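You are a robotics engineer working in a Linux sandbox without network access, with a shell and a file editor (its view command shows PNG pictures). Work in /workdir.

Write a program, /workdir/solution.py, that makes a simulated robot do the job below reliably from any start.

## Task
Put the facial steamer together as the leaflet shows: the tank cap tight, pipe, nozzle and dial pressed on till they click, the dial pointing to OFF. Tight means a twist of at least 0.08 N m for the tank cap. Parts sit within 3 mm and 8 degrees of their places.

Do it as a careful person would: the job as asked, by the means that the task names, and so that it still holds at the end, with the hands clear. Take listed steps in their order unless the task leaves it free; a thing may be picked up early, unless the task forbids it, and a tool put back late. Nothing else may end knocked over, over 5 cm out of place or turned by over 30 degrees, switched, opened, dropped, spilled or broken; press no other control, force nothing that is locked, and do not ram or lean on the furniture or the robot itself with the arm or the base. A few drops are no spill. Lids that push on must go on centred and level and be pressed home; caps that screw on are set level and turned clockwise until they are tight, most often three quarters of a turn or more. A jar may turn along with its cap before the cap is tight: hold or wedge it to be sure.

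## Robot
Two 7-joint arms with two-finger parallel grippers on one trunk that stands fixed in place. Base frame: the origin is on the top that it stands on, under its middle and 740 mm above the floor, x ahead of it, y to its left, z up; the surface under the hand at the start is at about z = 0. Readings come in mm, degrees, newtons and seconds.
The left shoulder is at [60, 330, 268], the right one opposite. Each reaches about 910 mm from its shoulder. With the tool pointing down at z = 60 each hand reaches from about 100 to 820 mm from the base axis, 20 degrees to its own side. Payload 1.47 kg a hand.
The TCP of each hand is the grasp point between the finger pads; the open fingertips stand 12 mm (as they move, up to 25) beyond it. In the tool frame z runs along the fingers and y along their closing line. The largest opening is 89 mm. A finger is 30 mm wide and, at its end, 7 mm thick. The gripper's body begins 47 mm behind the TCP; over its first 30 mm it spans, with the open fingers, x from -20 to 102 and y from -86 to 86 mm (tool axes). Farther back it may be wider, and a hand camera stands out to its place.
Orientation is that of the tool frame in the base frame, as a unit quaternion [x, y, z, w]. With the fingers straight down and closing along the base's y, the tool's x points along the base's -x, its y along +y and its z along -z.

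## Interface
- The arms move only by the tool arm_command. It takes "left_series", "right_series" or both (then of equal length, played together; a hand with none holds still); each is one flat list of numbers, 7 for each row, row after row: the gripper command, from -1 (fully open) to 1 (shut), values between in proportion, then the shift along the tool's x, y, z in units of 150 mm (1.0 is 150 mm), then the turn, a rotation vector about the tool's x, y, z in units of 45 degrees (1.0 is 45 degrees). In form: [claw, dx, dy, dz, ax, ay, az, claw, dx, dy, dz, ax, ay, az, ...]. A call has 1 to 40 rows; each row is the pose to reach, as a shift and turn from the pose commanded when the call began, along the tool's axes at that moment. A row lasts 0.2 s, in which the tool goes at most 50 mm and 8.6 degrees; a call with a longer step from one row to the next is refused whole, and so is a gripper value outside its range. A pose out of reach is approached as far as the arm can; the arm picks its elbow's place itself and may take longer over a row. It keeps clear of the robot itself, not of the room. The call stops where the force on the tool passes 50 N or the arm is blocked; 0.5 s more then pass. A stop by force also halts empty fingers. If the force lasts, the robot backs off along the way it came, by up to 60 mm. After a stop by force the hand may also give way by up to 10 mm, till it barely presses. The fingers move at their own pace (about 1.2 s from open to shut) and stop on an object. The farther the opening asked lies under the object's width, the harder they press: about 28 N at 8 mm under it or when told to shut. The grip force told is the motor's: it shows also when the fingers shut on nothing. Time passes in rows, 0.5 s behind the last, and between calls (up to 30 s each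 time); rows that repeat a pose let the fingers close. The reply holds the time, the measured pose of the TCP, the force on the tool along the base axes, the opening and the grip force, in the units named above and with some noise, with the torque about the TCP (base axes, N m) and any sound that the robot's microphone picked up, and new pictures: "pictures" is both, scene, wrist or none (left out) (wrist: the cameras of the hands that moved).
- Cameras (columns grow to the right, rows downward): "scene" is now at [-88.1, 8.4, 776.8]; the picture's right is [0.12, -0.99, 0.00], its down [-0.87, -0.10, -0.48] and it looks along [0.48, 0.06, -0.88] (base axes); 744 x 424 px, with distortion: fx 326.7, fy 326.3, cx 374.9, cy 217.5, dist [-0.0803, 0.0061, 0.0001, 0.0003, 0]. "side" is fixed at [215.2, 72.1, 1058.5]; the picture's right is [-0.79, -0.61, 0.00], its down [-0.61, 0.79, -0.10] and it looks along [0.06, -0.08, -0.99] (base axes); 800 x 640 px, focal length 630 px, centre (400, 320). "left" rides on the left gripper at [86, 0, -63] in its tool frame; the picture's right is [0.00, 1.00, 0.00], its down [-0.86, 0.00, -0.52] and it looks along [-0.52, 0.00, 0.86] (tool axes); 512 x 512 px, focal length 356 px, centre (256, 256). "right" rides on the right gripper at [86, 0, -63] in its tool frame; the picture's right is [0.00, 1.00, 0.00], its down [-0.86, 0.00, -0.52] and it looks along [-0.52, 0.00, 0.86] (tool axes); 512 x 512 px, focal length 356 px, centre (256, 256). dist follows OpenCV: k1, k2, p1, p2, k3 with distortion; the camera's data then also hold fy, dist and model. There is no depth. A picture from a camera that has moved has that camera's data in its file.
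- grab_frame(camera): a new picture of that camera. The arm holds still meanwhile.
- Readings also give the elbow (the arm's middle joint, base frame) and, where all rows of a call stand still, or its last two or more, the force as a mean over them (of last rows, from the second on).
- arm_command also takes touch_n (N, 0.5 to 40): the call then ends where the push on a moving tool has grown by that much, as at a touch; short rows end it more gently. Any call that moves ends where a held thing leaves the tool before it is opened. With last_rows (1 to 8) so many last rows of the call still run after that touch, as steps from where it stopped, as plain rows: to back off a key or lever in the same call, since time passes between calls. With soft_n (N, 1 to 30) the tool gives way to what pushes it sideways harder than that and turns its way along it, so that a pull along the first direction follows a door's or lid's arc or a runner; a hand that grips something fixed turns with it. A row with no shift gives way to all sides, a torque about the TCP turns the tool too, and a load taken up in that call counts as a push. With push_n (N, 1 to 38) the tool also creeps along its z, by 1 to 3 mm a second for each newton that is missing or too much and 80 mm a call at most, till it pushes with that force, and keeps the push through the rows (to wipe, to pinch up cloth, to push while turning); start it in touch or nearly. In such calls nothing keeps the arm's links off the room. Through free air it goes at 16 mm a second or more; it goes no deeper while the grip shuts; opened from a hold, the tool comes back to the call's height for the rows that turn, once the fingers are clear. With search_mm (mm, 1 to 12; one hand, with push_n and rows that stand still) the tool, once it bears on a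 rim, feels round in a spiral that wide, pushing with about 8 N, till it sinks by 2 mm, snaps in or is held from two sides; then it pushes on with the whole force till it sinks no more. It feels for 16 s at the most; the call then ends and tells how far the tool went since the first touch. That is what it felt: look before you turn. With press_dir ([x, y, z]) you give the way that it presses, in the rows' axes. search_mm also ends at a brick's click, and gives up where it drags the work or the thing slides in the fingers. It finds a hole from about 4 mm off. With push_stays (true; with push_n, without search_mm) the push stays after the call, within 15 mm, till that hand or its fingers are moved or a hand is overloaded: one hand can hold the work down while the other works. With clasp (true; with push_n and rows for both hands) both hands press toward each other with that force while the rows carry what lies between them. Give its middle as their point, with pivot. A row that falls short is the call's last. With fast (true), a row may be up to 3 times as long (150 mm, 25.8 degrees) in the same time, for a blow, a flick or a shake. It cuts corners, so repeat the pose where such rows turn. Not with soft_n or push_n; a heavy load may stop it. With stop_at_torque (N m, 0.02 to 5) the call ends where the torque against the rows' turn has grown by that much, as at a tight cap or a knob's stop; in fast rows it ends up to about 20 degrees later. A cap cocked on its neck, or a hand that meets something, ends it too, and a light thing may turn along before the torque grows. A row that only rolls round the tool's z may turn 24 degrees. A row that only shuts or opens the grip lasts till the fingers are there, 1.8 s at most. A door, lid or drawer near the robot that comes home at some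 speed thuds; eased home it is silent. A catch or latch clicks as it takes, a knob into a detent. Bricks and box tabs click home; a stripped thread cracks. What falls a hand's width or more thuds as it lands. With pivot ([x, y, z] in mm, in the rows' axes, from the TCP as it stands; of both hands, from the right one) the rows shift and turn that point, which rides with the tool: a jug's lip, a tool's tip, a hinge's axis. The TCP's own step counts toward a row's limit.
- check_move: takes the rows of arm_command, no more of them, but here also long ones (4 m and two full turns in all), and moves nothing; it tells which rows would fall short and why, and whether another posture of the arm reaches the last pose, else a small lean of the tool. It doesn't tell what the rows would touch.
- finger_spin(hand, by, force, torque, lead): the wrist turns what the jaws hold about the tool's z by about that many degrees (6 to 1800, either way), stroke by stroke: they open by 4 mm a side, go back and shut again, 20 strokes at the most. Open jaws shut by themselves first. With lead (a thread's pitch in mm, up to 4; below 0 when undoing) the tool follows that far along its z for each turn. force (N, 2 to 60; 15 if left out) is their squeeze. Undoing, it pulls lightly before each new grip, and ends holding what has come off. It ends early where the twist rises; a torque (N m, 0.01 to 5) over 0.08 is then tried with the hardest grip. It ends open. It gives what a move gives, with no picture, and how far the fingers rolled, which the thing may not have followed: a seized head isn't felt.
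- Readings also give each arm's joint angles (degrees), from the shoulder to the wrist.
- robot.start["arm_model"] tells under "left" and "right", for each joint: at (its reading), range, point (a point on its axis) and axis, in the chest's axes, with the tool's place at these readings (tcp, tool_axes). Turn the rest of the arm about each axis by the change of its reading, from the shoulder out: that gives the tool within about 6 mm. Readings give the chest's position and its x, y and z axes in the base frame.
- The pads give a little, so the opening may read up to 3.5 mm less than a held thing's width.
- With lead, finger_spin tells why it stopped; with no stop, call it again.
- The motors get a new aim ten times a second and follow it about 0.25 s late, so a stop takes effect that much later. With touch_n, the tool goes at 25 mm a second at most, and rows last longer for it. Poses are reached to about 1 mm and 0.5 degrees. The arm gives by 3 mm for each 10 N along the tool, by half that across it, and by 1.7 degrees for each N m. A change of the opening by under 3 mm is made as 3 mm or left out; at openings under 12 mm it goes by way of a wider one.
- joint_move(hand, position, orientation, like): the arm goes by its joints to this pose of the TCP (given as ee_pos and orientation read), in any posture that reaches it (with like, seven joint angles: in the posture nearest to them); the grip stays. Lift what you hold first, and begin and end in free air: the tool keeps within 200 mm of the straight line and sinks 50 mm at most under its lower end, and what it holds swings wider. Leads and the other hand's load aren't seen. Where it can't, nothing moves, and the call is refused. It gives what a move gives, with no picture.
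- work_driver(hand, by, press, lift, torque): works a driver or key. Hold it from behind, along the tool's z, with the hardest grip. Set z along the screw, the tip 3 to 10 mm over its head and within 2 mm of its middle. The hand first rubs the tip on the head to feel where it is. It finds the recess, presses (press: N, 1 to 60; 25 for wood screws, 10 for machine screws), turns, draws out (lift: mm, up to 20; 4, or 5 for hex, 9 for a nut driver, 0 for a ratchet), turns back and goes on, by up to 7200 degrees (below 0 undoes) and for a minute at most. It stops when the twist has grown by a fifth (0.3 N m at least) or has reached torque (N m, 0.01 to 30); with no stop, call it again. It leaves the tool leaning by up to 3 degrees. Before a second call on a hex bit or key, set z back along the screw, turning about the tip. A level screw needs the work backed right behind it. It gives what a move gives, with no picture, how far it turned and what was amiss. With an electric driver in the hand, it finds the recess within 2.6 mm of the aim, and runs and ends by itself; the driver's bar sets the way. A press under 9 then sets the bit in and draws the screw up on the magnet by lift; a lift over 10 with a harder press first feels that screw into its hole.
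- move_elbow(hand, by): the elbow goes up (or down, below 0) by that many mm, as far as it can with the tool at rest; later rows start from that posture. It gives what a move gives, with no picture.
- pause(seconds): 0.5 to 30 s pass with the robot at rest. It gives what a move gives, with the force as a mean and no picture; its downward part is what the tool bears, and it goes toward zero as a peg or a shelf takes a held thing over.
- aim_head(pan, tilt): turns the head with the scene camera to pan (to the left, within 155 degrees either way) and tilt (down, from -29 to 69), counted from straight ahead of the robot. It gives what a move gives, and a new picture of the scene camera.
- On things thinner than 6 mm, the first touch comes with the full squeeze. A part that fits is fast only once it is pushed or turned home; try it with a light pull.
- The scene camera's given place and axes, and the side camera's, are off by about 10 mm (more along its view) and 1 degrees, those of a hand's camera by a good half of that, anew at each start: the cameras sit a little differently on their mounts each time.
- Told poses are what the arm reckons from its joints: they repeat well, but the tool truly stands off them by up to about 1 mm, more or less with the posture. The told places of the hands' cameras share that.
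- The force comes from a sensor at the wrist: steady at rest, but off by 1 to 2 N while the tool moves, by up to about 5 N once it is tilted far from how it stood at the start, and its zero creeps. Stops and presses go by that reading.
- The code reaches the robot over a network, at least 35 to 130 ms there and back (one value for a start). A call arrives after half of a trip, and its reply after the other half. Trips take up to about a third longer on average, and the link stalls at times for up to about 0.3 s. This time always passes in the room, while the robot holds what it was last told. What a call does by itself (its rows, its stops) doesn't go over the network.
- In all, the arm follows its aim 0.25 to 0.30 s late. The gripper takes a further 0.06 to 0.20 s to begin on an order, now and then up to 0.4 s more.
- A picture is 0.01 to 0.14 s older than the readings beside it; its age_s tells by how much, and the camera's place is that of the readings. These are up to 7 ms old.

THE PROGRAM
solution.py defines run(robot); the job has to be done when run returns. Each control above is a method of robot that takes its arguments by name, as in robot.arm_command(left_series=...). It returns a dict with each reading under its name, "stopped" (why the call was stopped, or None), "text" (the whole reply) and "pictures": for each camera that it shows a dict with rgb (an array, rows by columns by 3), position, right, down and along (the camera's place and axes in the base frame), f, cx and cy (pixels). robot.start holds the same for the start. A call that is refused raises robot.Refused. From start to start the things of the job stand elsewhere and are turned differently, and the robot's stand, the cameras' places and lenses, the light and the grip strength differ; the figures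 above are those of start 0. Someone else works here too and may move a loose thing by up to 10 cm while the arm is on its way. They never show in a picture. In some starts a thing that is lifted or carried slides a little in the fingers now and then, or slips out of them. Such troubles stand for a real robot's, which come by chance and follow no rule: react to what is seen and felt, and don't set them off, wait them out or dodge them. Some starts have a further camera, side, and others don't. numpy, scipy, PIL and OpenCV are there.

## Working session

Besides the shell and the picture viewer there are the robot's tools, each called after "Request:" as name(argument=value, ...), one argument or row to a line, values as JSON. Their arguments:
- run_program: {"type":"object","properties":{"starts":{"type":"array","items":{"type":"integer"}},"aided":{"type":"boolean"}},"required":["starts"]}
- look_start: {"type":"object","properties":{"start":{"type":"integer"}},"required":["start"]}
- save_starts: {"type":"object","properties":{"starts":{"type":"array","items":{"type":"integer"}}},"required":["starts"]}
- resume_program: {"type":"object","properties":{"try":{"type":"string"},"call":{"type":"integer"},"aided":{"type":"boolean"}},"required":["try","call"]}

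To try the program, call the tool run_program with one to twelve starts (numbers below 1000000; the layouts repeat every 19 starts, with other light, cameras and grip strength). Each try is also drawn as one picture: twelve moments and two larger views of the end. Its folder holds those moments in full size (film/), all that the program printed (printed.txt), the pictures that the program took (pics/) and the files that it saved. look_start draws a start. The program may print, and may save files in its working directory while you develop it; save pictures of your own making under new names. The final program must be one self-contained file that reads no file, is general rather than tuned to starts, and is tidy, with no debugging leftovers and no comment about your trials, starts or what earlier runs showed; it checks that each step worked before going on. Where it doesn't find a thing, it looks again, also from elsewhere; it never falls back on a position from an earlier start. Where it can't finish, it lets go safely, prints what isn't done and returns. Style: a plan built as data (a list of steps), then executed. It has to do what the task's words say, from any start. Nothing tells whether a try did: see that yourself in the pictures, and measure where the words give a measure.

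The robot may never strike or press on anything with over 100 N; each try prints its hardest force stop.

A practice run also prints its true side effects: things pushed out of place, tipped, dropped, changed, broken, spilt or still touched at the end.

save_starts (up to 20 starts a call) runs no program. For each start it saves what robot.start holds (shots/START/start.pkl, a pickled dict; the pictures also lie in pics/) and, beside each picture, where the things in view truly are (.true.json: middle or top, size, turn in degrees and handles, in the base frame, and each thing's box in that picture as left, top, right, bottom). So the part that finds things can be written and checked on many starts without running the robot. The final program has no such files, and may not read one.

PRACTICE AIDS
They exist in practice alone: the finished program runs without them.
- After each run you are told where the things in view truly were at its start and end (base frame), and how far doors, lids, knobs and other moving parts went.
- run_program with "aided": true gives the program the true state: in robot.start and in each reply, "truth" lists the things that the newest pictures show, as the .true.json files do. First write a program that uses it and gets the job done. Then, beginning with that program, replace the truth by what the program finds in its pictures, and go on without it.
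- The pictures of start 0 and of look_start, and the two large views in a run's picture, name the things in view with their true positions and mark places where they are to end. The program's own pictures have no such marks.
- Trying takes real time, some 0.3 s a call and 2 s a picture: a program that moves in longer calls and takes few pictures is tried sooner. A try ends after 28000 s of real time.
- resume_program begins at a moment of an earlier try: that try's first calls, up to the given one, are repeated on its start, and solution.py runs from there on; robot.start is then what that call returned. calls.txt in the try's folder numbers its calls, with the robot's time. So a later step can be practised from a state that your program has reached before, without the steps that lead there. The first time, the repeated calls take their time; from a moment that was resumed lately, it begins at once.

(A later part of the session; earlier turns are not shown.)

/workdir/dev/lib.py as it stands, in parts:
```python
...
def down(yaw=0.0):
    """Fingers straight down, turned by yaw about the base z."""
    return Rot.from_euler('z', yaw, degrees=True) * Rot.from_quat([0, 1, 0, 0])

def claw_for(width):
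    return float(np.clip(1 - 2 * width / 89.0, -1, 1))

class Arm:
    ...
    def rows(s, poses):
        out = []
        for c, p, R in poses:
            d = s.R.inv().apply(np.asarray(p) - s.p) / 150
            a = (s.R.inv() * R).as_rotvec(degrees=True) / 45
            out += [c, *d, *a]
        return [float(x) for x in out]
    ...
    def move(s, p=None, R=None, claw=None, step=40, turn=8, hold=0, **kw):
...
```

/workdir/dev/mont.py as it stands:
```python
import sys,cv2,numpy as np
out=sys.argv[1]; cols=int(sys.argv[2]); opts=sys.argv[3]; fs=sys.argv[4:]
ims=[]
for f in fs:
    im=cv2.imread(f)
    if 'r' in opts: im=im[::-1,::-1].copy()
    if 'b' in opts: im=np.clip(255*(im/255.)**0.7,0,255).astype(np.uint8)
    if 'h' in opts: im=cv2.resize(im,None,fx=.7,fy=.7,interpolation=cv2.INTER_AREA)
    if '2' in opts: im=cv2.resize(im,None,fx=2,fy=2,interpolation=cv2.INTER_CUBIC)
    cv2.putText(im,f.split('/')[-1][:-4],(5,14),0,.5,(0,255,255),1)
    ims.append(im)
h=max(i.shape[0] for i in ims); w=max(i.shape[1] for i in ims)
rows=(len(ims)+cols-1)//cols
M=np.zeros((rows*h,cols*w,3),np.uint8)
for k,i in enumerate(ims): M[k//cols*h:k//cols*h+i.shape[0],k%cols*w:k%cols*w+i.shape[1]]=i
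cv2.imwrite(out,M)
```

View /workdir/dev/a.png

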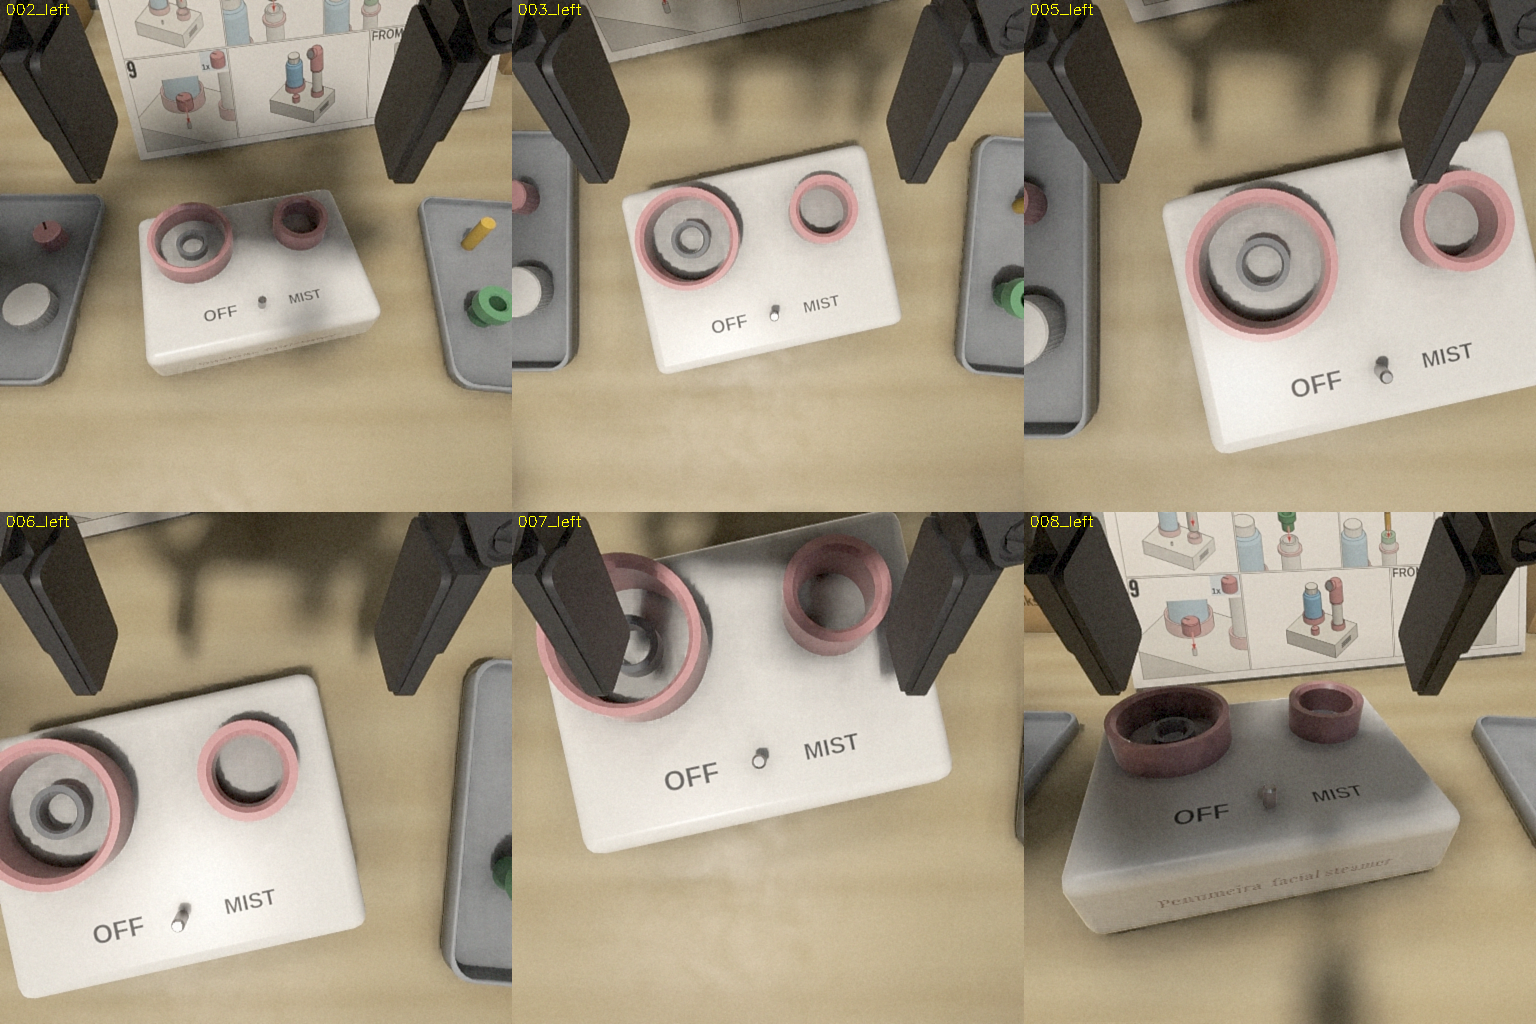

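View /workdir/dev/b.png

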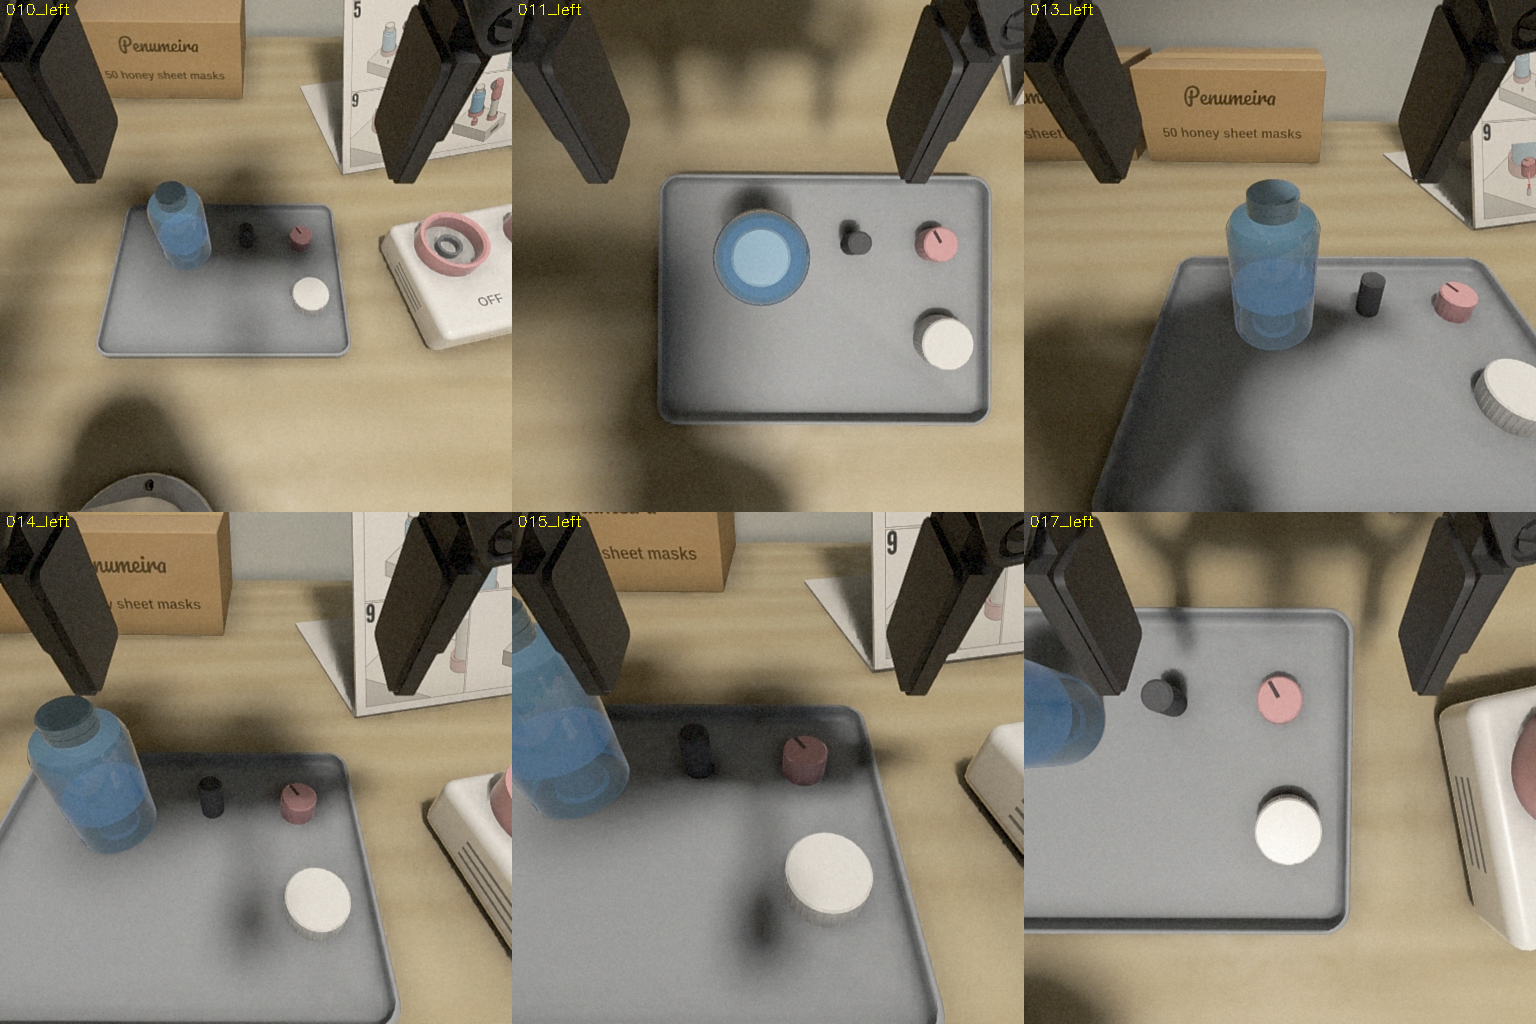

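View /workdir/dev/c.png

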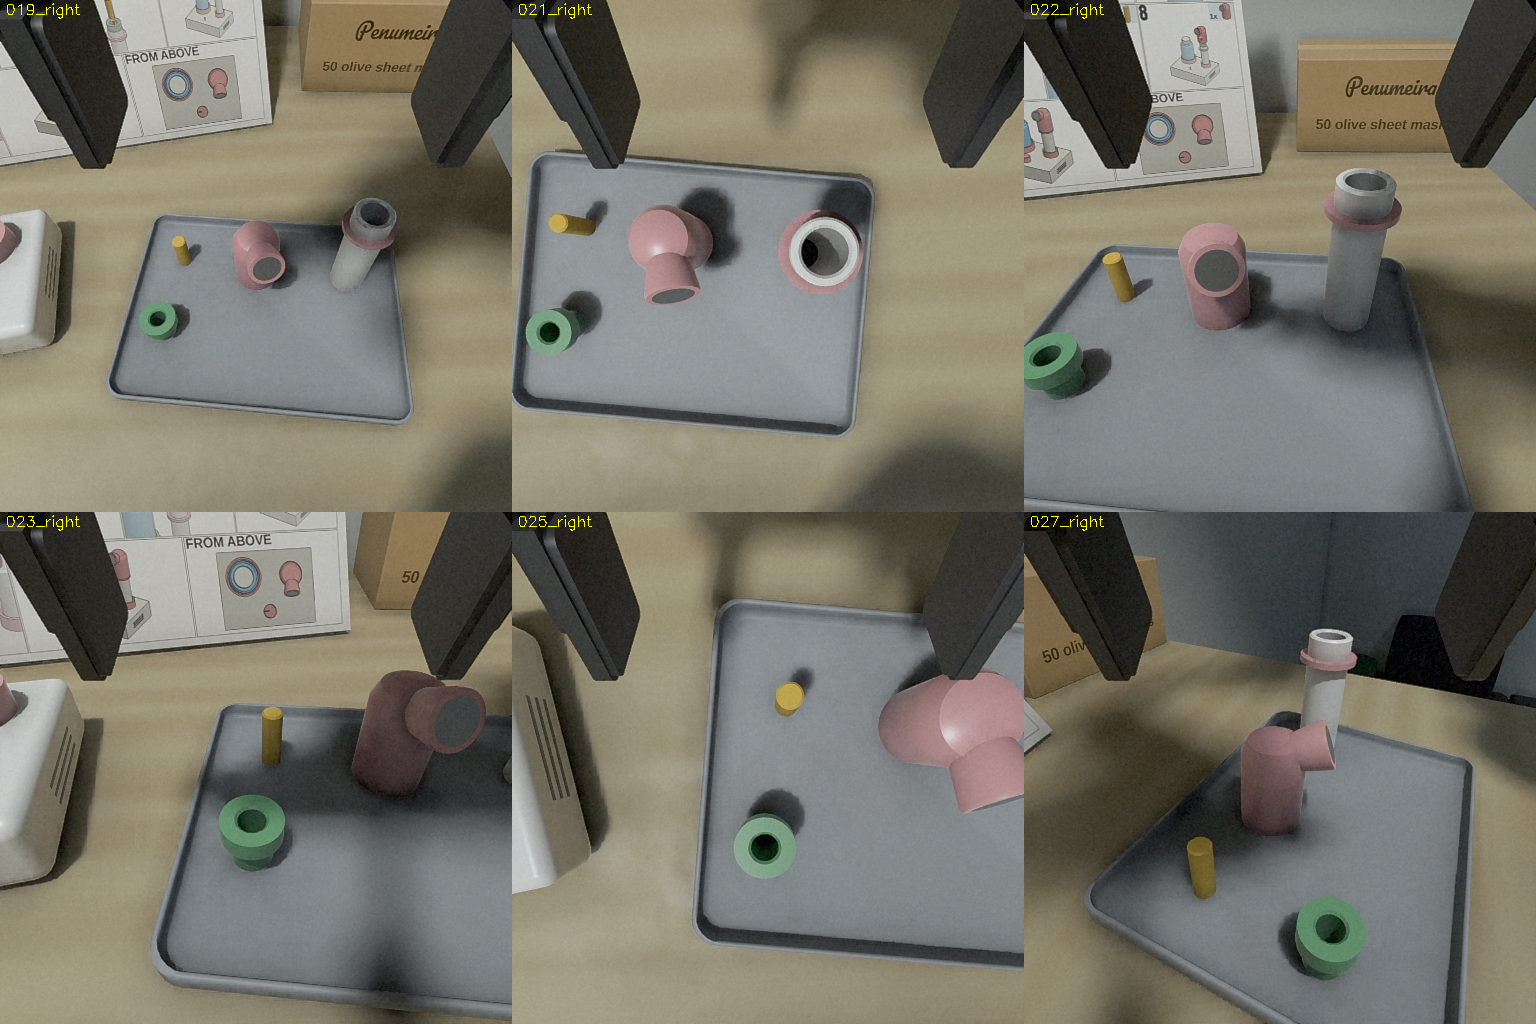

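```bash
cd /workdir; cat > dev/crop.py <<'E'
import sys,cv2,numpy as np
# usage: out cols size  file:x:y:w ...   (x,y centre in the picture turned by 180)
out=sys.argv[1]; cols=int(sys.argv[2]); S=int(sys.argv[3]); ims=[]
for a in sys.argv[4:]:
    f,x,y,w=a.split(':'); x,y,w=int(x),int(y),int(w)
    im=cv2.imread(f)
    if 'left' in f or 'right' in f: im=im[::-1,::-1]
    im=cv2.getRectSubPix(np.ascontiguousarray(im),(w,w),(x-.5*(w%2==0),y-.5*(w%2==0)))
    im=np.clip(255*(im/255.)**0.75,0,255).astype(np.uint8)
    ims.append(cv2.resize(im,(S,S),interpolation=cv2.INTER_CUBIC))
while len(ims)%cols: ims.append(ims[0]*0)
cv2.imwrite(out,np.vstack([np.hstack(ims[i:i+cols]) for i in range(0,len(ims),cols)]))
E
P=runs/003_start0/pics; python3 dev/crop.py dev/a.png 3 450 $P/005_left.png:240:262:170 $P/006_left.png:248:258:130 $P/007_left.png:250:245:50 $P/013_left.png:250:265:190 $P/027_right.png:275:220:220 $P/023_right.png:255:290:190
```

```text
(no output)
```

View /workdir/dev/a.png

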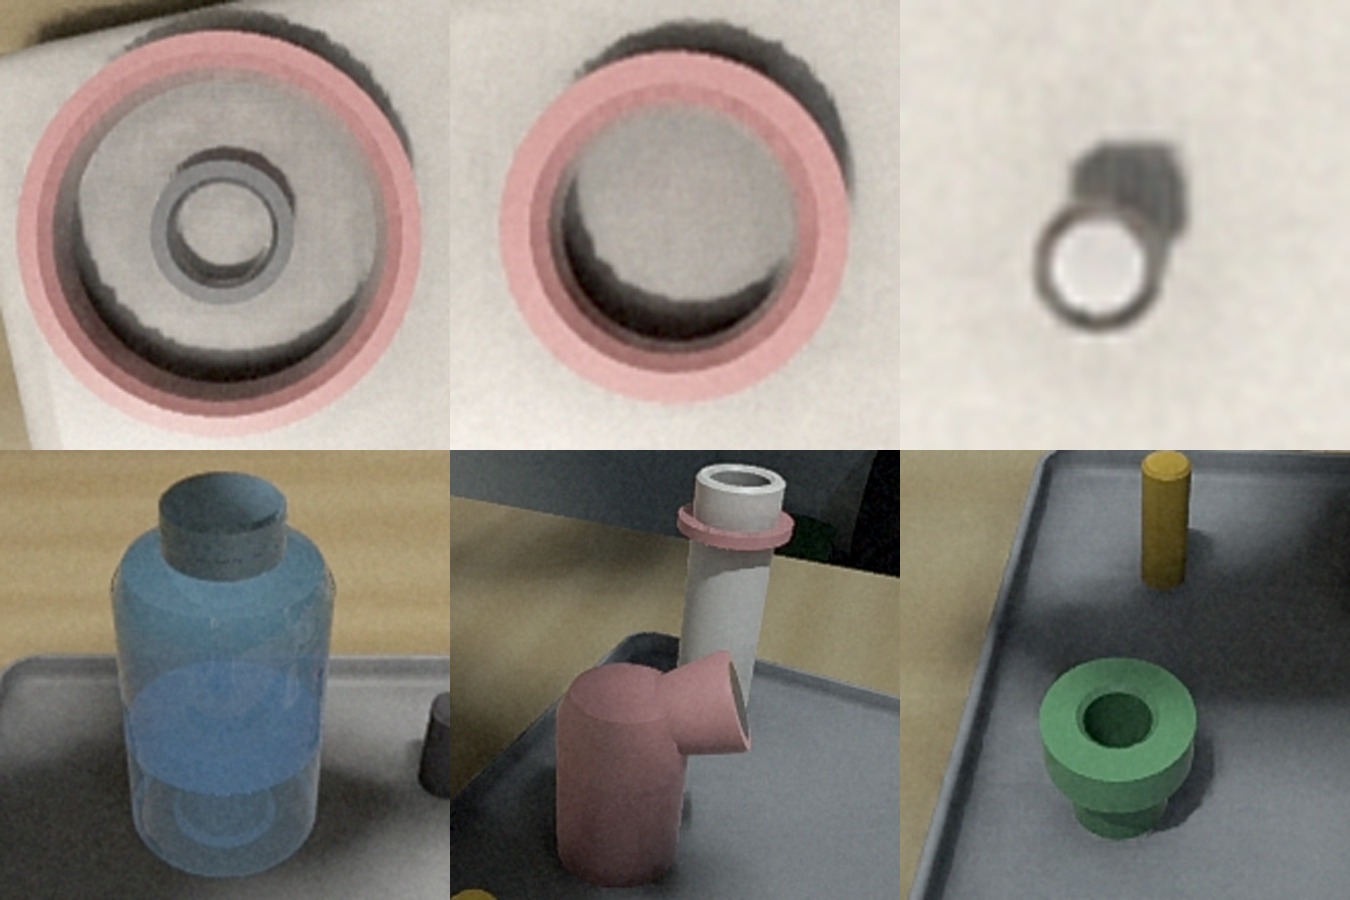

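```bash
cd /workdir; cat > dev/e3.py <<'E'
def run(robot):
    L, R = Arm(robot, 'left'), Arm(robot, 'right')
    T = {t['name']: t for t in robot.start['truth']}
    c = np.array(T['steamer body']['centre'])
    def shot(A, p, yaw, claw=None, hold=2):
        rep = A.move(p, down(yaw), claw, hold=hold, pictures='wrist')
        print(A.side, np.round(p), yaw, A.mp, A.q, A.w, rep['stopped'], rep.get(A.side + " joints allow a turn about the tool's z of"))
    print(robot.check_move(left_series=L.rows([(-1, [c[0], c[1], 150], down(90)), (-1, [c[0], c[1], 150], down(179)), (-1, [1000, c[1], 150], down(179))])))
    R.move([300, -400, 330], down(90))
    for A in (L, R):
        A.move([c[0]+10, c[1], 280], down(45))
        for yaw in (0, 90, 180, 270):
            shot(A, [c[0] + 10, c[1], 150], yaw)
        shot(A, [c[0] + 10, c[1], 240], 180)
        shot(A, [c[0] + 10, c[1], 105], 180)
        shot(A, [c[0] + 10, c[1], 105], 90)
        A.move([c[0] - 60, c[1], 200], down(0))
        for w in (89, 60, 40, 20, 0):
            shot(A, [c[0] - 60, c[1], 200], 0, claw_for(w), 6)
        A.move([300, 400 if A is L else -400, 330], down(90), -1)
E
cat dev/lib.py dev/e3.py > solution.py
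```

```text
(no output)
```

Request:
run_program(
  starts=[0,2,14],
  aided=true,
)

```text
start 0: the program ran to its end; ended at 80 s after 32 calls; force stops 0; side effects: none; picture: runs/004_start0/film.png
truly, at the start (base frame, mm): steamer body middle [299.0, 13.0, 32.0], turned -78.0 degrees; charcoal filter middle [345.0, 257.0, 19.0], turned -90.0 degrees; water tank middle [335.0, 322.0, 53.0], turned -90.0 degrees; aroma basket middle [271.0, -175.0, 18.0], turned -95.0 degrees; aroma wick middle [340.0, -186.0, 23.0], turned -95.0 degrees; tank cap middle [275.0, 192.0, 13.0], turned -90.0 degrees; steam pipe middle [321.0, -340.0, 54.0], turned -95.0 degrees; swivel nozzle middle [320.0, -257.0, 41.0], turned -75.0 degrees; dial knob middle [345.0, 197.0, 13.0], turned -150.0 degrees; steamer leaflet middle [590.0, -49.0, 133.0], turned -77.0 degrees; right steamer tray middle [293.0, -262.0, 7.0], turned -95.0 degrees; left steamer tray middle [305.0, 277.0, 7.0], turned -90.0 degrees; honey stock carton middle [690.0, 375.0, 55.0], turned -91.0 degrees; olive stock carton middle [690.0, -430.0, 55.0], turned -92.0 degrees
truly, at the end (base frame, mm): steamer body middle [232.0, 21.0, 32.0], turned -76.0 degrees; charcoal filter middle [345.0, 257.0, 19.0], turned -90.0 degrees; water tank middle [335.0, 322.0, 53.0], turned -90.0 degrees; aroma basket middle [270.0, -175.0, 18.0], turned -95.0 degrees; aroma wick middle [340.0, -186.0, 23.0], turned -95.0 degrees; tank cap middle [275.0, 192.0, 13.0], turned -90.0 degrees; steam pipe middle [321.0, -340.0, 54.0], turned -94.0 degrees; swivel nozzle middle [320.0, -257.0, 41.0], turned -75.0 degrees; dial knob middle [345.0, 197.0, 13.0], turned -150.0 degrees; left steamer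 tray middle [305.0, 277.0, 7.0], turned -90.0 degrees; steamer leaflet middle [590.0, -49.0, 133.0], turned -77.0 degrees; honey stock carton middle [690.0, 375.0, 55.0], turned -91.0 degrees
88.8 None [220.0, -120.0]
left [309.  13. 150.] 270 [309.   13.4 149.9] [28.5, -7.2, 23.0, 138.0, 3.7, 48.6, 139.1] 88.8 None [310.0, -30.0]
left [309.  13. 240.] 180 [309.5  12.7 239.8] [39.6, -13.2, 11.4, 128.5, 2.7, 64.5, 49.9] 88.8 None [230.0, -130.0]
left [309.  13. 105.] 180 [308.9  12.6 104.9] [38.8, -1.2, 13.2, 140.6, 0.1, 40.7, 52.1] 88.8 None [220.0, -120.0]
left [309.  13. 105.] 90 [308.9  12.6 104.7] [38.9, -1.1, 12.9, 140.6, 0.4, 40.6, -38.1] 88.8 None [130.0, -210.0]
left [239.  13. 200.] 0 [238.8  13.  199.6] [53.4, -18.9, 6.8, 140.8, 2.5, 57.7, -121.4] 88.8 None [60.0, -340.0]
left [239.  13. 200.] 0 [238.8  13.  199.6] [53.4, -18.9, 6.8, 140.8, 2.5, 57.7, -121.4] 60.0 None [60.0, -340.0]
left [239.  13. 200.] 0 [238.8  13.  199.6] [53.4, -18.9, 6.8, 140.8, 2.5, 57.7, -121.4] 40.0 None [60.0, -340.0]
left [239.  13. 200.] 0 [238.8  13.  199.6] [53.4, -18.9, 6.8, 140.8, 2.5, 57.7, -121.4] 20.0 None [60.0, -340.0]
left [239.  13. 200.] 0 [238.8  13.  199.6] [53.4, -18.9, 6.8, 140.8, 2.5, 57.7, -121.4] 0.0 None [60.0, -340.0]
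right [309.  13. 150.] 0 [341.1  19.7 148.3] [157.6, -85.3, -72.9, 121.7, -76.7, 101.9, -75.0] 88.8 None [290.0, -100.0]
right [309.  13. 150.] 90 [340.7  19.2 148.4] [159.4, -91.2, -70.1, 121.7, -80.2, 107.4, -164.1] 88.8 None [360.0, -10.0]
right [309.  13. 150.] 180 [341.8  19.1 150.3] [165.3, -104.1, -62.4, 121.4, -88.6, 120.6, -175.2] 88.8 None [350.0, 0.0]
right [309.  13. 150.] 270 [341.6  19.2 149.9] [165.3, -104.1, -62.5, 121.3, -88.6, 120.6, -175.1] 88.8 None [350.0, 0.0]
right [309.  13. 240.] 180 [341.   19.2 238.2] [161.9, -80.7, -62.6, 113.5, -69.6, 110.6, -87.5] 88.8 None [300.0, -90.0]
right [309.  13. 105.] 180 [340.7  19.  103.2] [156.8, -91.0, -77.0, 124.6, -83.6, 101.3, -86.9] 88.8 None [260.0, -80.0]
right [309.  13. 105.] 90 [341.2  19.1 103.1] [156.1, -87.1, -78.8, 124.5, -81.2, 97.7, 2.4] 88.8 None [170.0, -170.0]
right [239.  13. 200.] 0 [410.2  29.9 198.4] [159.5, -73.8, -74.7, 106.7, -70.0, 99.5, 81.0] 88.8 None [130.0, -260.0]
right [239.  13. 200.] 0 [410.2  29.9 198.4] [159.5, -73.8, -74.7, 106.7, -70.0, 99.5, 81.0] 60.0 None [130.0, -260.0]
right [239.  13. 200.] 0 [410.2  29.7 198.4] [159.5, -73.8, -74.7, 106.7, -70.0, 99.5, 81.0] 40.0 None [130.0, -260.0]
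right [239.  13. 200.] 0 [410.2  29.7 198.4] [159.5, -73.8, -74.7, 106.7, -70.0, 99.5, 81.0] 20.0 None [130.0, -260.0]
right [239.  13. 200.] 0 [410.2  29.7 198.3] [159.5, -73.8, -74.7, 106.7, -70.0, 99.4, 81.0] 0.0 None [130.0, -260.0]

start 2: the program ran to its end; ended at 83 s after 32 calls; force stops 0; side effects: none; picture: runs/004_start2/film.png
truly, at the start (base frame, mm): steamer body middle [299.0, 24.0, 32.0], turned -91.0 degrees; charcoal filter middle [345.0, 257.0, 19.0], turned -90.0 degrees; water tank middle [335.0, 322.0, 53.0], turned -90.0 degrees; aroma basket middle [273.0, -227.0, 18.0], turned -76.0 degrees; aroma wick middle [342.0, -215.0, 23.0], turned -76.0 degrees; tank cap middle [275.0, 192.0, 13.0], turned -90.0 degrees; steam pipe middle [375.0, -367.0, 54.0], turned -76.0 degrees; swivel nozzle middle [347.0, -289.0, 41.0], turned -56.0 degrees; dial knob middle [345.0, 197.0, 13.0], turned -150.0 degrees; steamer leaflet middle [608.0, -7.0, 133.0], turned -98.0 degrees; left steamer tray middle [305.0, 277.0, 7.0], turned -90.0 degrees; right steamer tray middle [323.0, -302.0, 7.0], turned -76.0 degrees; honey stock carton middle [690.0, 375.0, 55.0], turned -91.0 degrees
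truly, at the end (base frame, mm): steamer body middle [234.0, -1.0, 32.0], turned -96.0 degrees; charcoal filter middle [345.0, 257.0, 19.0], turned -90.0 degrees; water tank middle [335.0, 322.0, 53.0], turned -90.0 degrees; aroma basket middle [273.0, -227.0, 18.0], turned -76.0 degrees; aroma wick middle [342.0, -215.0, 23.0], turned -76.0 degrees; tank cap middle [275.0, 192.0, 13.0], turned -90.0 degrees; steam pipe middle [375.0, -367.0, 54.0], turned -76.0 degrees; swivel nozzle middle [347.0, -289.0, 41.0], turned -56.0 degrees; dial knob middle [345.0, 197.0, 13.0], turned -150.0 degrees; left steamer tray middle [305.0, 277.0, 7.0], turned -90.0 degrees; steamer leaflet middle [608.0, -7.0, 133.0], turned -98.0 degrees
 88.7 None [220.0, -130.0]
left [309.  24. 150.] 270 [309.1  24.1 150. ] [25.4, -9.0, 25.0, 139.6, 5.2, 48.7, 136.6] 88.7 None [310.0, -40.0]
left [309.  24. 240.] 180 [308.8  24.2 240.3] [37.6, -15.3, 12.2, 130.5, 3.5, 64.4, 47.9] 88.7 None [230.0, -130.0]
left [309.  24. 105.] 180 [308.5  24.2 104.8] [36.7, -3.1, 14.2, 142.8, 1.2, 40.0, 50.0] 88.7 None [220.0, -120.0]
left [309.  24. 105.] 90 [308.5  24.2 104.8] [38.6, -3.0, 12.3, 142.7, 0.9, 40.2, -39.7] 88.7 None [130.0, -210.0]
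left [239.  24. 200.] 0 [238.6  24.2 199.7] [51.8, -20.9, 7.4, 142.5, 3.2, 58.2, -122.9] 88.7 None [60.0, -340.0]
left [239.  24. 200.] 0 [238.6  24.3 199.7] [51.8, -20.9, 7.4, 142.5, 3.2, 58.2, -122.9] 59.9 None [60.0, -340.0]
left [239.  24. 200.] 0 [238.6  24.3 199.7] [51.8, -20.9, 7.4, 142.5, 3.2, 58.2, -122.9] 40.0 None [60.0, -340.0]
left [239.  24. 200.] 0 [238.6  24.3 199.7] [51.8, -20.9, 7.4, 142.5, 3.2, 58.2, -122.9] 20.0 None [60.0, -340.0]
left [239.  24. 200.] 0 [238.6  24.3 199.7] [51.8, -20.9, 7.4, 142.5, 3.2, 58.2, -122.9] 0.0 None [60.0, -340.0]
right [309.  24. 150.] 0 [308.7  24.5 149.6] [158.0, -82.3, -73.4, 125.0, -73.9, 99.0, -74.7] 88.7 None [290.0, -100.0]
right [309.  24. 150.] 90 [309.2  24.4 150.3] [160.3, -89.6, -70.3, 124.8, -78.2, 105.7, -163.2] 88.7 None [360.0, -10.0]
right [309.  24. 150.] 180 [308.6  24.  149.5] [167.5, -105.5, -61.9, 124.3, -87.5, 121.7, -175.4] 88.7 None [350.0, 0.0]
right [309.  24. 150.] 270 [308.7  23.9 149.5] [167.5, -105.4, -61.9, 124.3, -87.5, 121.7, -175.3] 88.7 None [350.0, 0.0]
right [309.  24. 240.] 180 [309.4  24.  240.2] [163.2, -80.5, -61.8, 116.1, -67.6, 110.2, -88.1] 88.7 None [300.0, -90.0]
right [309.  24. 105.] 180 [308.9  24.4 104.6] [158.3, -91.1, -76.6, 127.4, -82.4, 101.2, -87.5] 88.7 None [300.0, -80.0]
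right [309.  24. 105.] 90 [309.1  24.4 105. ] [157.2, -86.0, -78.5, 127.6, -79.8, 96.6, 1.8] 88.7 None [210.0, -170.0]
right [239.  24. 200.] 0 [376.7  41.  200. ] [160.4, -72.3, -74.4, 109.9, -67.8, 97.9, 80.2] 88.7 None [130.0, -260.0]
right [239.  24. 200.] 0 [376.6  41.  200. ] [160.5, -72.3, -74.4, 109.9, -67.8, 97.9, 80.2] 59.9 None [130.0, -260.0]
right [239.  24. 200.] 0 [376.7  41.  199.9] [160.4, -72.3, -74.4, 109.9, -67.9, 97.9, 80.2] 40.0 None [130.0, -260.0]
right [239.  24. 200.] 0 [376.7  41.  199.9] [160.4, -72.3, -74.4, 109.9, -67.9, 97.9, 80.2] 20.0 None [130.0, -260.0]
right [239.  24. 200.] 0 [376.7  41.  199.9] [160.4, -72.3, -74.4, 109.9, -67.9, 97.9, 80.2] 0.0 None [130.0, -260.0]

start 14: the program ran to its end; ended at 80 s after 32 calls; force stops 0; side effects: none; picture: runs/004_start14/film.png
truly, at the start (base frame, mm): steamer body middle [308.0, 23.0, 32.0], turned -78.0 degrees; charcoal filter middle [345.0, 257.0, 19.0], turned -90.0 degrees; water tank middle [335.0, 322.0, 53.0], turned -90.0 degrees; aroma basket middle [273.0, -208.0, 18.0], turned -80.0 degrees; aroma wick middle [343.0, -200.0, 23.0], turned -80.0 degrees; tank cap middle [275.0, 192.0, 13.0], turned -90.0 degrees; steam pipe middle [366.0, -354.0, 54.0], turned -80.0 degrees; swivel nozzle middle [343.0, -274.0, 41.0], turned -60.0 degrees; dial knob middle [345.0, 197.0, 13.0], turned -150.0 degrees; steamer leaflet middle [564.0, -81.0, 133.0], turned -91.0 degrees; right steamer tray middle [318.0, -286.0, 7.0], turned -80.0 degrees; left steamer tray middle [305.0, 277.0, 7.0], turned -90.0 degrees; honey stock carton middle [690.0, 375.0, 55.0], turned -91.0 degrees; olive stock carton middle [690.0, -430.0, 55.0], turned -92.0 degrees
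truly, at the end (base frame, mm): steamer body middle [308.0, 23.0, 32.0], turned -78.0 degrees; charcoal filter middle [345.0, 257.0, 19.0], turned -90.0 degrees; water tank middle [335.0, 322.0, 53.0], turned -90.0 degrees; aroma basket middle [273.0, -208.0, 18.0], turned -80.0 degrees; aroma wick middle [343.0, -200.0, 23.0], turned -80.0 degrees; tank cap middle [275.0, 192.0, 13.0], turned -90.0 degrees; steam pipe middle [366.0, -354.0, 54.0], turned -80.0 degrees; swivel nozzle middle [343.0, -274.0, 41.0], turned -60.0 degrees; dial knob middle [345.0, 197.0, 13.0], turned -150.0 degrees; steamer leaflet middle [564.0, -81.0, 133.0], turned -91.0 degrees; left steamer tray middle [305.0, 277.0, 7.0], turned -90.0 degrees; honey stock carton middle [690.0, 375.0, 55.0], turned -91.0 degrees
18.  23. 150.] 270 [318.   23.  149.7] [61.0, -7.1, -10.9, 138.5, -1.8, 48.4, 141.2] 88.8 None [320.0, -30.0]
left [318.  23. 240.] 180 [317.7  23.2 239.9] [69.5, -14.5, -18.0, 129.4, -5.0, 64.2, 54.3] 88.8 None [280.0, -120.0]
left [318.  23. 105.] 180 [318.   23.1 104.9] [67.8, -1.7, -17.9, 141.2, -1.0, 40.5, 50.8] 88.8 None [220.0, -120.0]
left [318.  23. 105.] 90 [317.7  23.  104.6] [66.5, -1.8, -16.5, 141.4, -1.0, 40.1, -39.3] 88.8 None [130.0, -210.0]
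left [248.  23. 200.] 0 [248.2  23.1 199.5] [82.0, -20.9, -22.0, 141.2, -8.9, 58.7, -114.1] 88.8 None [100.0, -340.0]
left [248.  23. 200.] 0 [248.2  23.  199.4] [82.0, -20.9, -22.0, 141.2, -8.9, 58.6, -114.1] 60.0 None [100.0, -340.0]
left [248.  23. 200.] 0 [248.2  23.1 199.4] [82.0, -20.9, -22.0, 141.2, -8.9, 58.6, -114.1] 40.0 None [100.0, -340.0]
left [248.  23. 200.] 0 [247.9  23.2 200.5] [81.9, -21.0, -21.9, 141.1, -8.9, 58.8, -114.1] 20.0 None [100.0, -340.0]
left [248.  23. 200.] 0 [247.9  23.1 200.4] [81.9, -21.0, -21.9, 141.1, -8.9, 58.8, -114.1] 0.0 None [100.0, -340.0]
right [318.  23. 150.] 0 [354.4  29.1 147.2] [159.7, -86.1, -73.2, 118.4, -78.3, 102.9, -75.6] 88.8 None [290.0, -100.0]
right [318.  23. 150.] 90 [354.6  28.9 147.3] [161.2, -91.1, -70.6, 118.3, -81.3, 107.5, -165.1] 88.8 None [360.0, -10.0]
right [318.  23. 150.] 180 [354.4  28.7 147.2] [166.5, -103.5, -63.0, 118.1, -89.6, 119.8, -175.2] 88.8 None [350.0, 0.0]
right [318.  23. 150.] 270 [354.6  28.7 147.4] [166.6, -103.3, -63.1, 118.0, -89.6, 119.8, -175.1] 88.8 None [350.0, 0.0]
right [318.  23. 240.] 180 [354.2  28.7 237.3] [163.7, -80.5, -63.6, 110.3, -71.0, 110.9, -87.2] 88.8 None [300.0, -90.0]
right [318.  23. 105.] 180 [353.5  29.  102.1] [158.6, -90.9, -77.5, 121.3, -84.2, 101.1, -86.6] 88.8 None [260.0, -80.0]
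right [318.  23. 105.] 90 [354.6  29.3 102.2] [158.2, -87.4, -79.1, 121.0, -82.1, 98.2, 3.0] 88.8 None [170.0, -170.0]
right [248.  23. 200.] 0 [423.4  37.5 197.4] [161.7, -74.6, -75.2, 103.3, -71.3, 100.3, 81.7] 88.8 None [120.0, -260.0]
right [248.  23. 200.] 0 [423.4  37.5 197.3] [161.7, -74.6, -75.2, 103.3, -71.3, 100.3, 81.7] 60.0 None [120.0, -260.0]
right [248.  23. 200.] 0 [423.4  37.5 197.3] [161.7, -74.6, -75.2, 103.3, -71.3, 100.2, 81.7] 40.0 None [120.0, -260.0]
right [248.  23. 200.] 0 [423.4  37.5 197.3] [161.7, -74.6, -75.3, 103.3, -71.3, 100.2, 81.7] 20.0 None [120.0, -260.0]
right [248.  23. 200.] 0 [423.4  37.5 197.2] [161.7, -74.6, -75.3, 103.3, -71.3, 100.2, 81.7] 0.0 None [120.0, -260.0]
```

```bash
cd /workdir; head -c 1500 runs/004_start0/printed.txt; ls runs/004_start0/pics/*.png | wc -l;  python3 dev/mont.py dev/a.png 4 rh $(ls runs/004_start0/pics/*left.png | tail -12 | head -8) $(ls runs/004_start0/pics/*right.png | tail -12 | head -4)
```

```text
{'stopped': None, 'text': 'left hand would fall short: row 3 (row 3: the arm is stretched; short by 303.0 mm and 0.0 degrees; no clear posture reaches the last pose from here)', 'left hand would fall short': 'row 3 (row 3: the arm is stretched; short by 303.0 mm and 0.0 degrees; no clear posture reaches the last pose from here)', 'truth': [{'name': 'steamer body', 'centre': [299.0, 13.0, 32.0], 'size': [170.0, 125.0, 63.0], 'yaw': -78.0, 'tilt': 0, 'foot_top_z': [0.0, 63.0]}, {'name': 'charcoal filter', 'centre': [345.0, 257.0, 19.0], 'size': [16.0, 16.0, 30.0], 'yaw': -90.0, 'tilt': 0, 'foot_top_z': [4.0, 34.0]}, {'name': 'water tank', 'centre': [335.0, 322.0, 53.0], 'size': [52.0, 52.0, 98.0], 'yaw': -90.0, 'tilt': 0, 'foot_top_z': [4.0, 102.0]}, {'name': 'aroma basket', 'centre': [271.0, -175.0,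 18.0], 'size': [29.0, 29.0, 28.0], 'yaw': -95.0, 'tilt': 0, 'foot_top_z': [4.0, 32.0]}, {'name': 'aroma wick', 'centre': [340.0, -186.0, 23.0], 'size': [12.0, 12.0, 37.0], 'yaw': -95.0, 'tilt': 0, 'foot_top_z': [4.0, 41.0]}, {'name': 'tank cap', 'centre': [275.0, 192.0, 13.0], 'size': [36.0, 36.0, 17.0], 'yaw': -90.0, 'tilt': 0, 'foot_top_z': [4.0, 21.0]}, {'name': 'steam pipe', 'centre': [321.0, -340.0, 54.0], 'size': [40.0, 40.0, 100.0], 'yaw': -95.0, 'tilt': 0, 'foot_top_z': [4.0, 104.0]}, {'name': 'swivel nozzle', 'centre': [320.0, -257.0, 41.0], 'size': [40.0, 58.0, 74.0], 'yaw': -75.0, 'tilt': 0, 'foot_top_z': [4.0, 78.0]}, {'name': 'dial knob', 'centre': [345.0, 197.0, 13.0]28
```

View /workdir/dev/a.png

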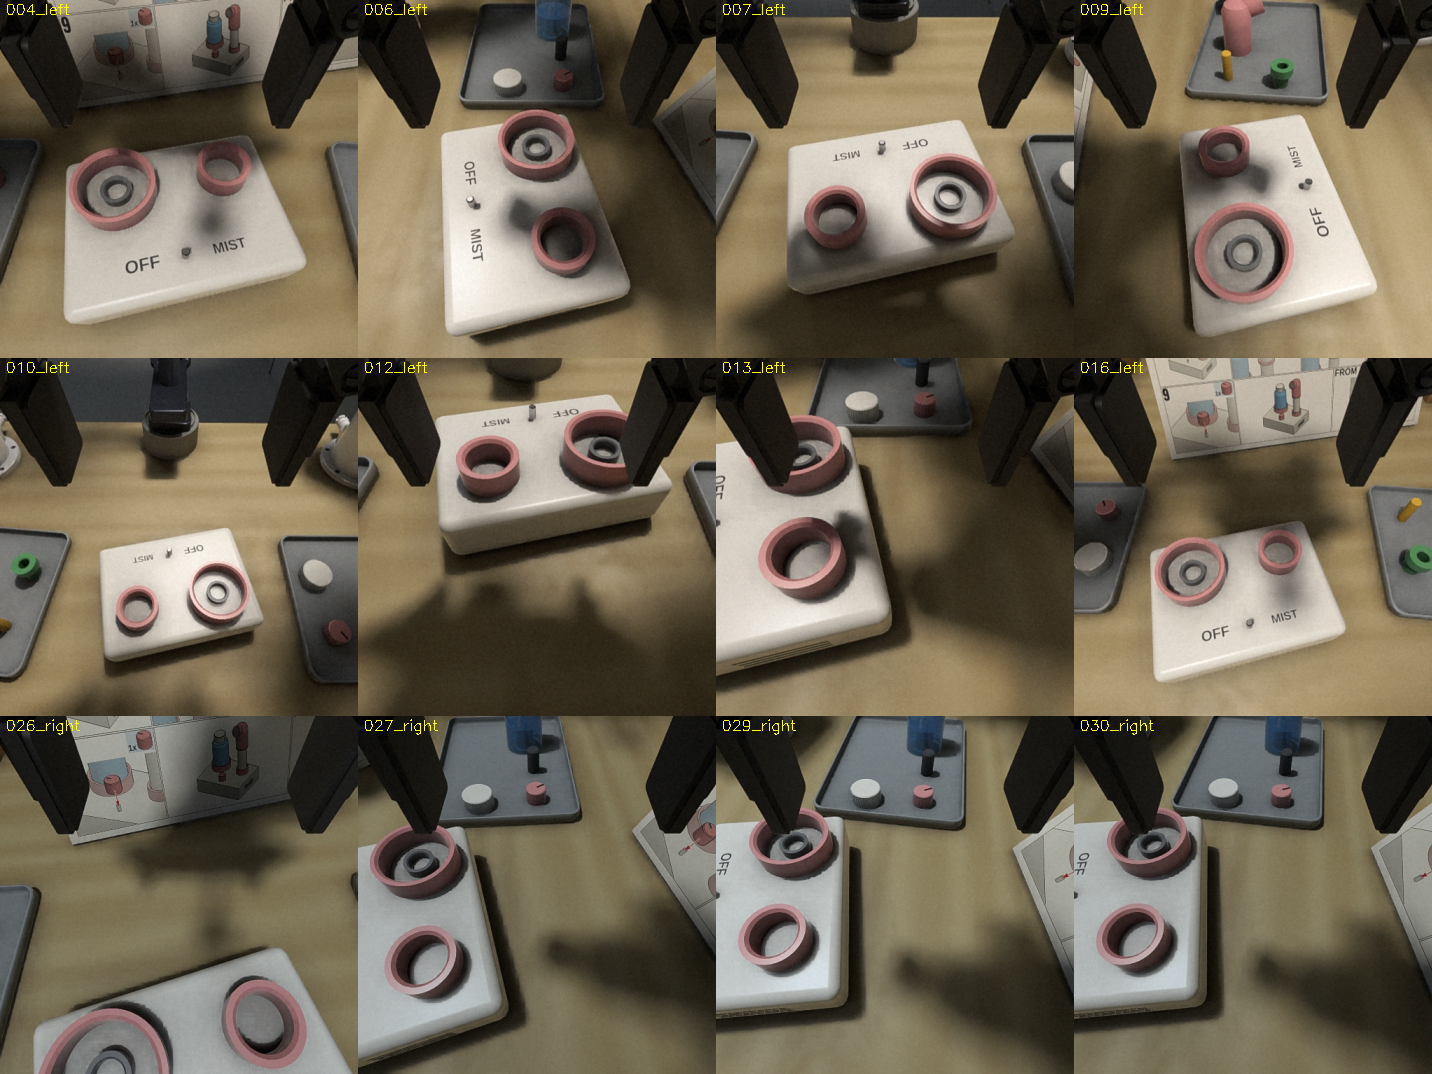

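View /workdir/runs/004_start0/film.png

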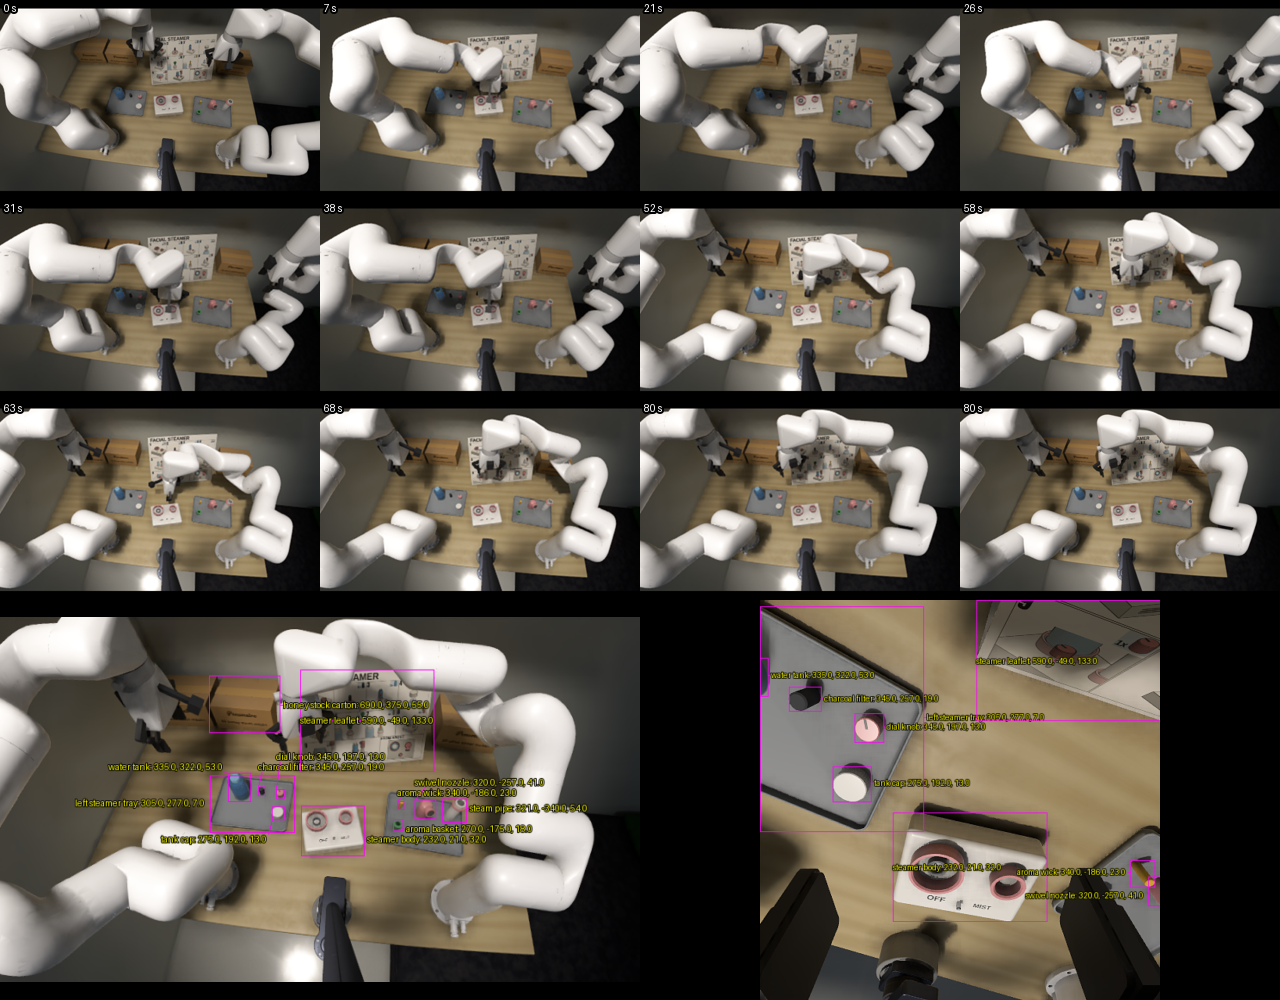

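```bash
cd /workdir
python3 - <<'E'
import pickle,numpy as np
from scipy.spatial.transform import Rotation as Rot
np.set_printoptions(precision=2,suppress=True)
for s in range(0,19,2):
    d=pickle.load(open(f'shots/{s}/start.pkl','rb'))
    for h in('left','right'):
        p=d['pictures'][h]; R=Rot.from_quat(d[h+'_orientation'])
        M=R.inv().as_matrix()@np.array([p['right'],p['down'],p['along']]).T
        print(s,h,R.inv().apply(p['position']-np.array(d[h+'_ee_pos'])),(Rot.from_matrix(M)*Rot.from_matrix(np.array([[0,1,0],[-.8564,0,-.5164],[-.5164,0,.8564]]).T).inv()).as_rotvec(degrees=True),p['f'],p['cx'],p['cy'])
E
```

```text
0 left [ 87.6   -0.48 -63.5 ] [-0.02  0.   -0.  ] 355.7 256.0 256.0
0 right [ 86.5  -0.1 -63. ] [-0.08 -0.02  0.08] 355.7 256.0 256.0
2 left [ 87.37  -0.3  -63.27] [ 0.03 -0.07  0.07] 355.7 256.0 256.0
2 right [ 86.6  -0.1 -62.7] [ 0.06 -0.06 -0.01] 355.7 256.0 256.0
4 left [ 85.7  -0.7 -63.4] [ 0.04 -0.09  0.11] 355.7 256.0 256.0
4 right [ 86.05  -0.47 -62.94] [ 0.01 -0.01  0.03] 355.7 256.0 256.0
6 left [ 87.9  -0.3 -63.3] [-0.01 -0.09  0.11] 355.7 256.0 256.0
6 right [ 86.6   0.2 -62.8] [-0.01 -0.03  0.08] 355.7 256.0 256.0
8 left [ 85.2  -0.6 -62.9] [ 0.07 -0.05  0.04] 355.7 256.0 256.0
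8 right [ 86.13  -0.25 -62.83] [-0.04 -0.1   0.02] 355.7 256.0 256.0
10 left [ 87.5   -0.67 -63.2 ] [ 0.18 -0.04 -0.14] 355.7 256.0 256.0
10 right [ 86.6  -0.2 -62.5] [ 0.19 -0.01 -0.12] 355.7 256.0 256.0
12 left [ 87.3  -0.4 -63.2] [-0.04 -0.1   0.08] 355.7 256.0 256.0
12 right [ 86.5   -0.17 -62.8 ] [-0.03 -0.06  0.02] 355.7 256.0 256.0
14 left [ 87.7   0.5 -63.3] [0.03 0.06 0.02] 355.7 256.0 256.0
14 right [ 86.3   -0.23 -62.7 ] [0.01 0.09 0.01] 355.7 256.0 256.0
16 left [ 83.21   0.62 -57.03] [-0.01 -0.12  0.05] 355.7 256.0 256.0
16 right [ 86.5   0.1 -62.8] [-0.09 -0.07 -0.02] 355.7 256.0 256.0
18 left [ 85.4   0.8 -63.3] [ 0.01 -0.1   0.  ] 355.7 256.0 256.0
18 right [ 85.9   0.3 -62.9] [ 0.02 -0.05  0.05] 355.7 256.0 256.0
```

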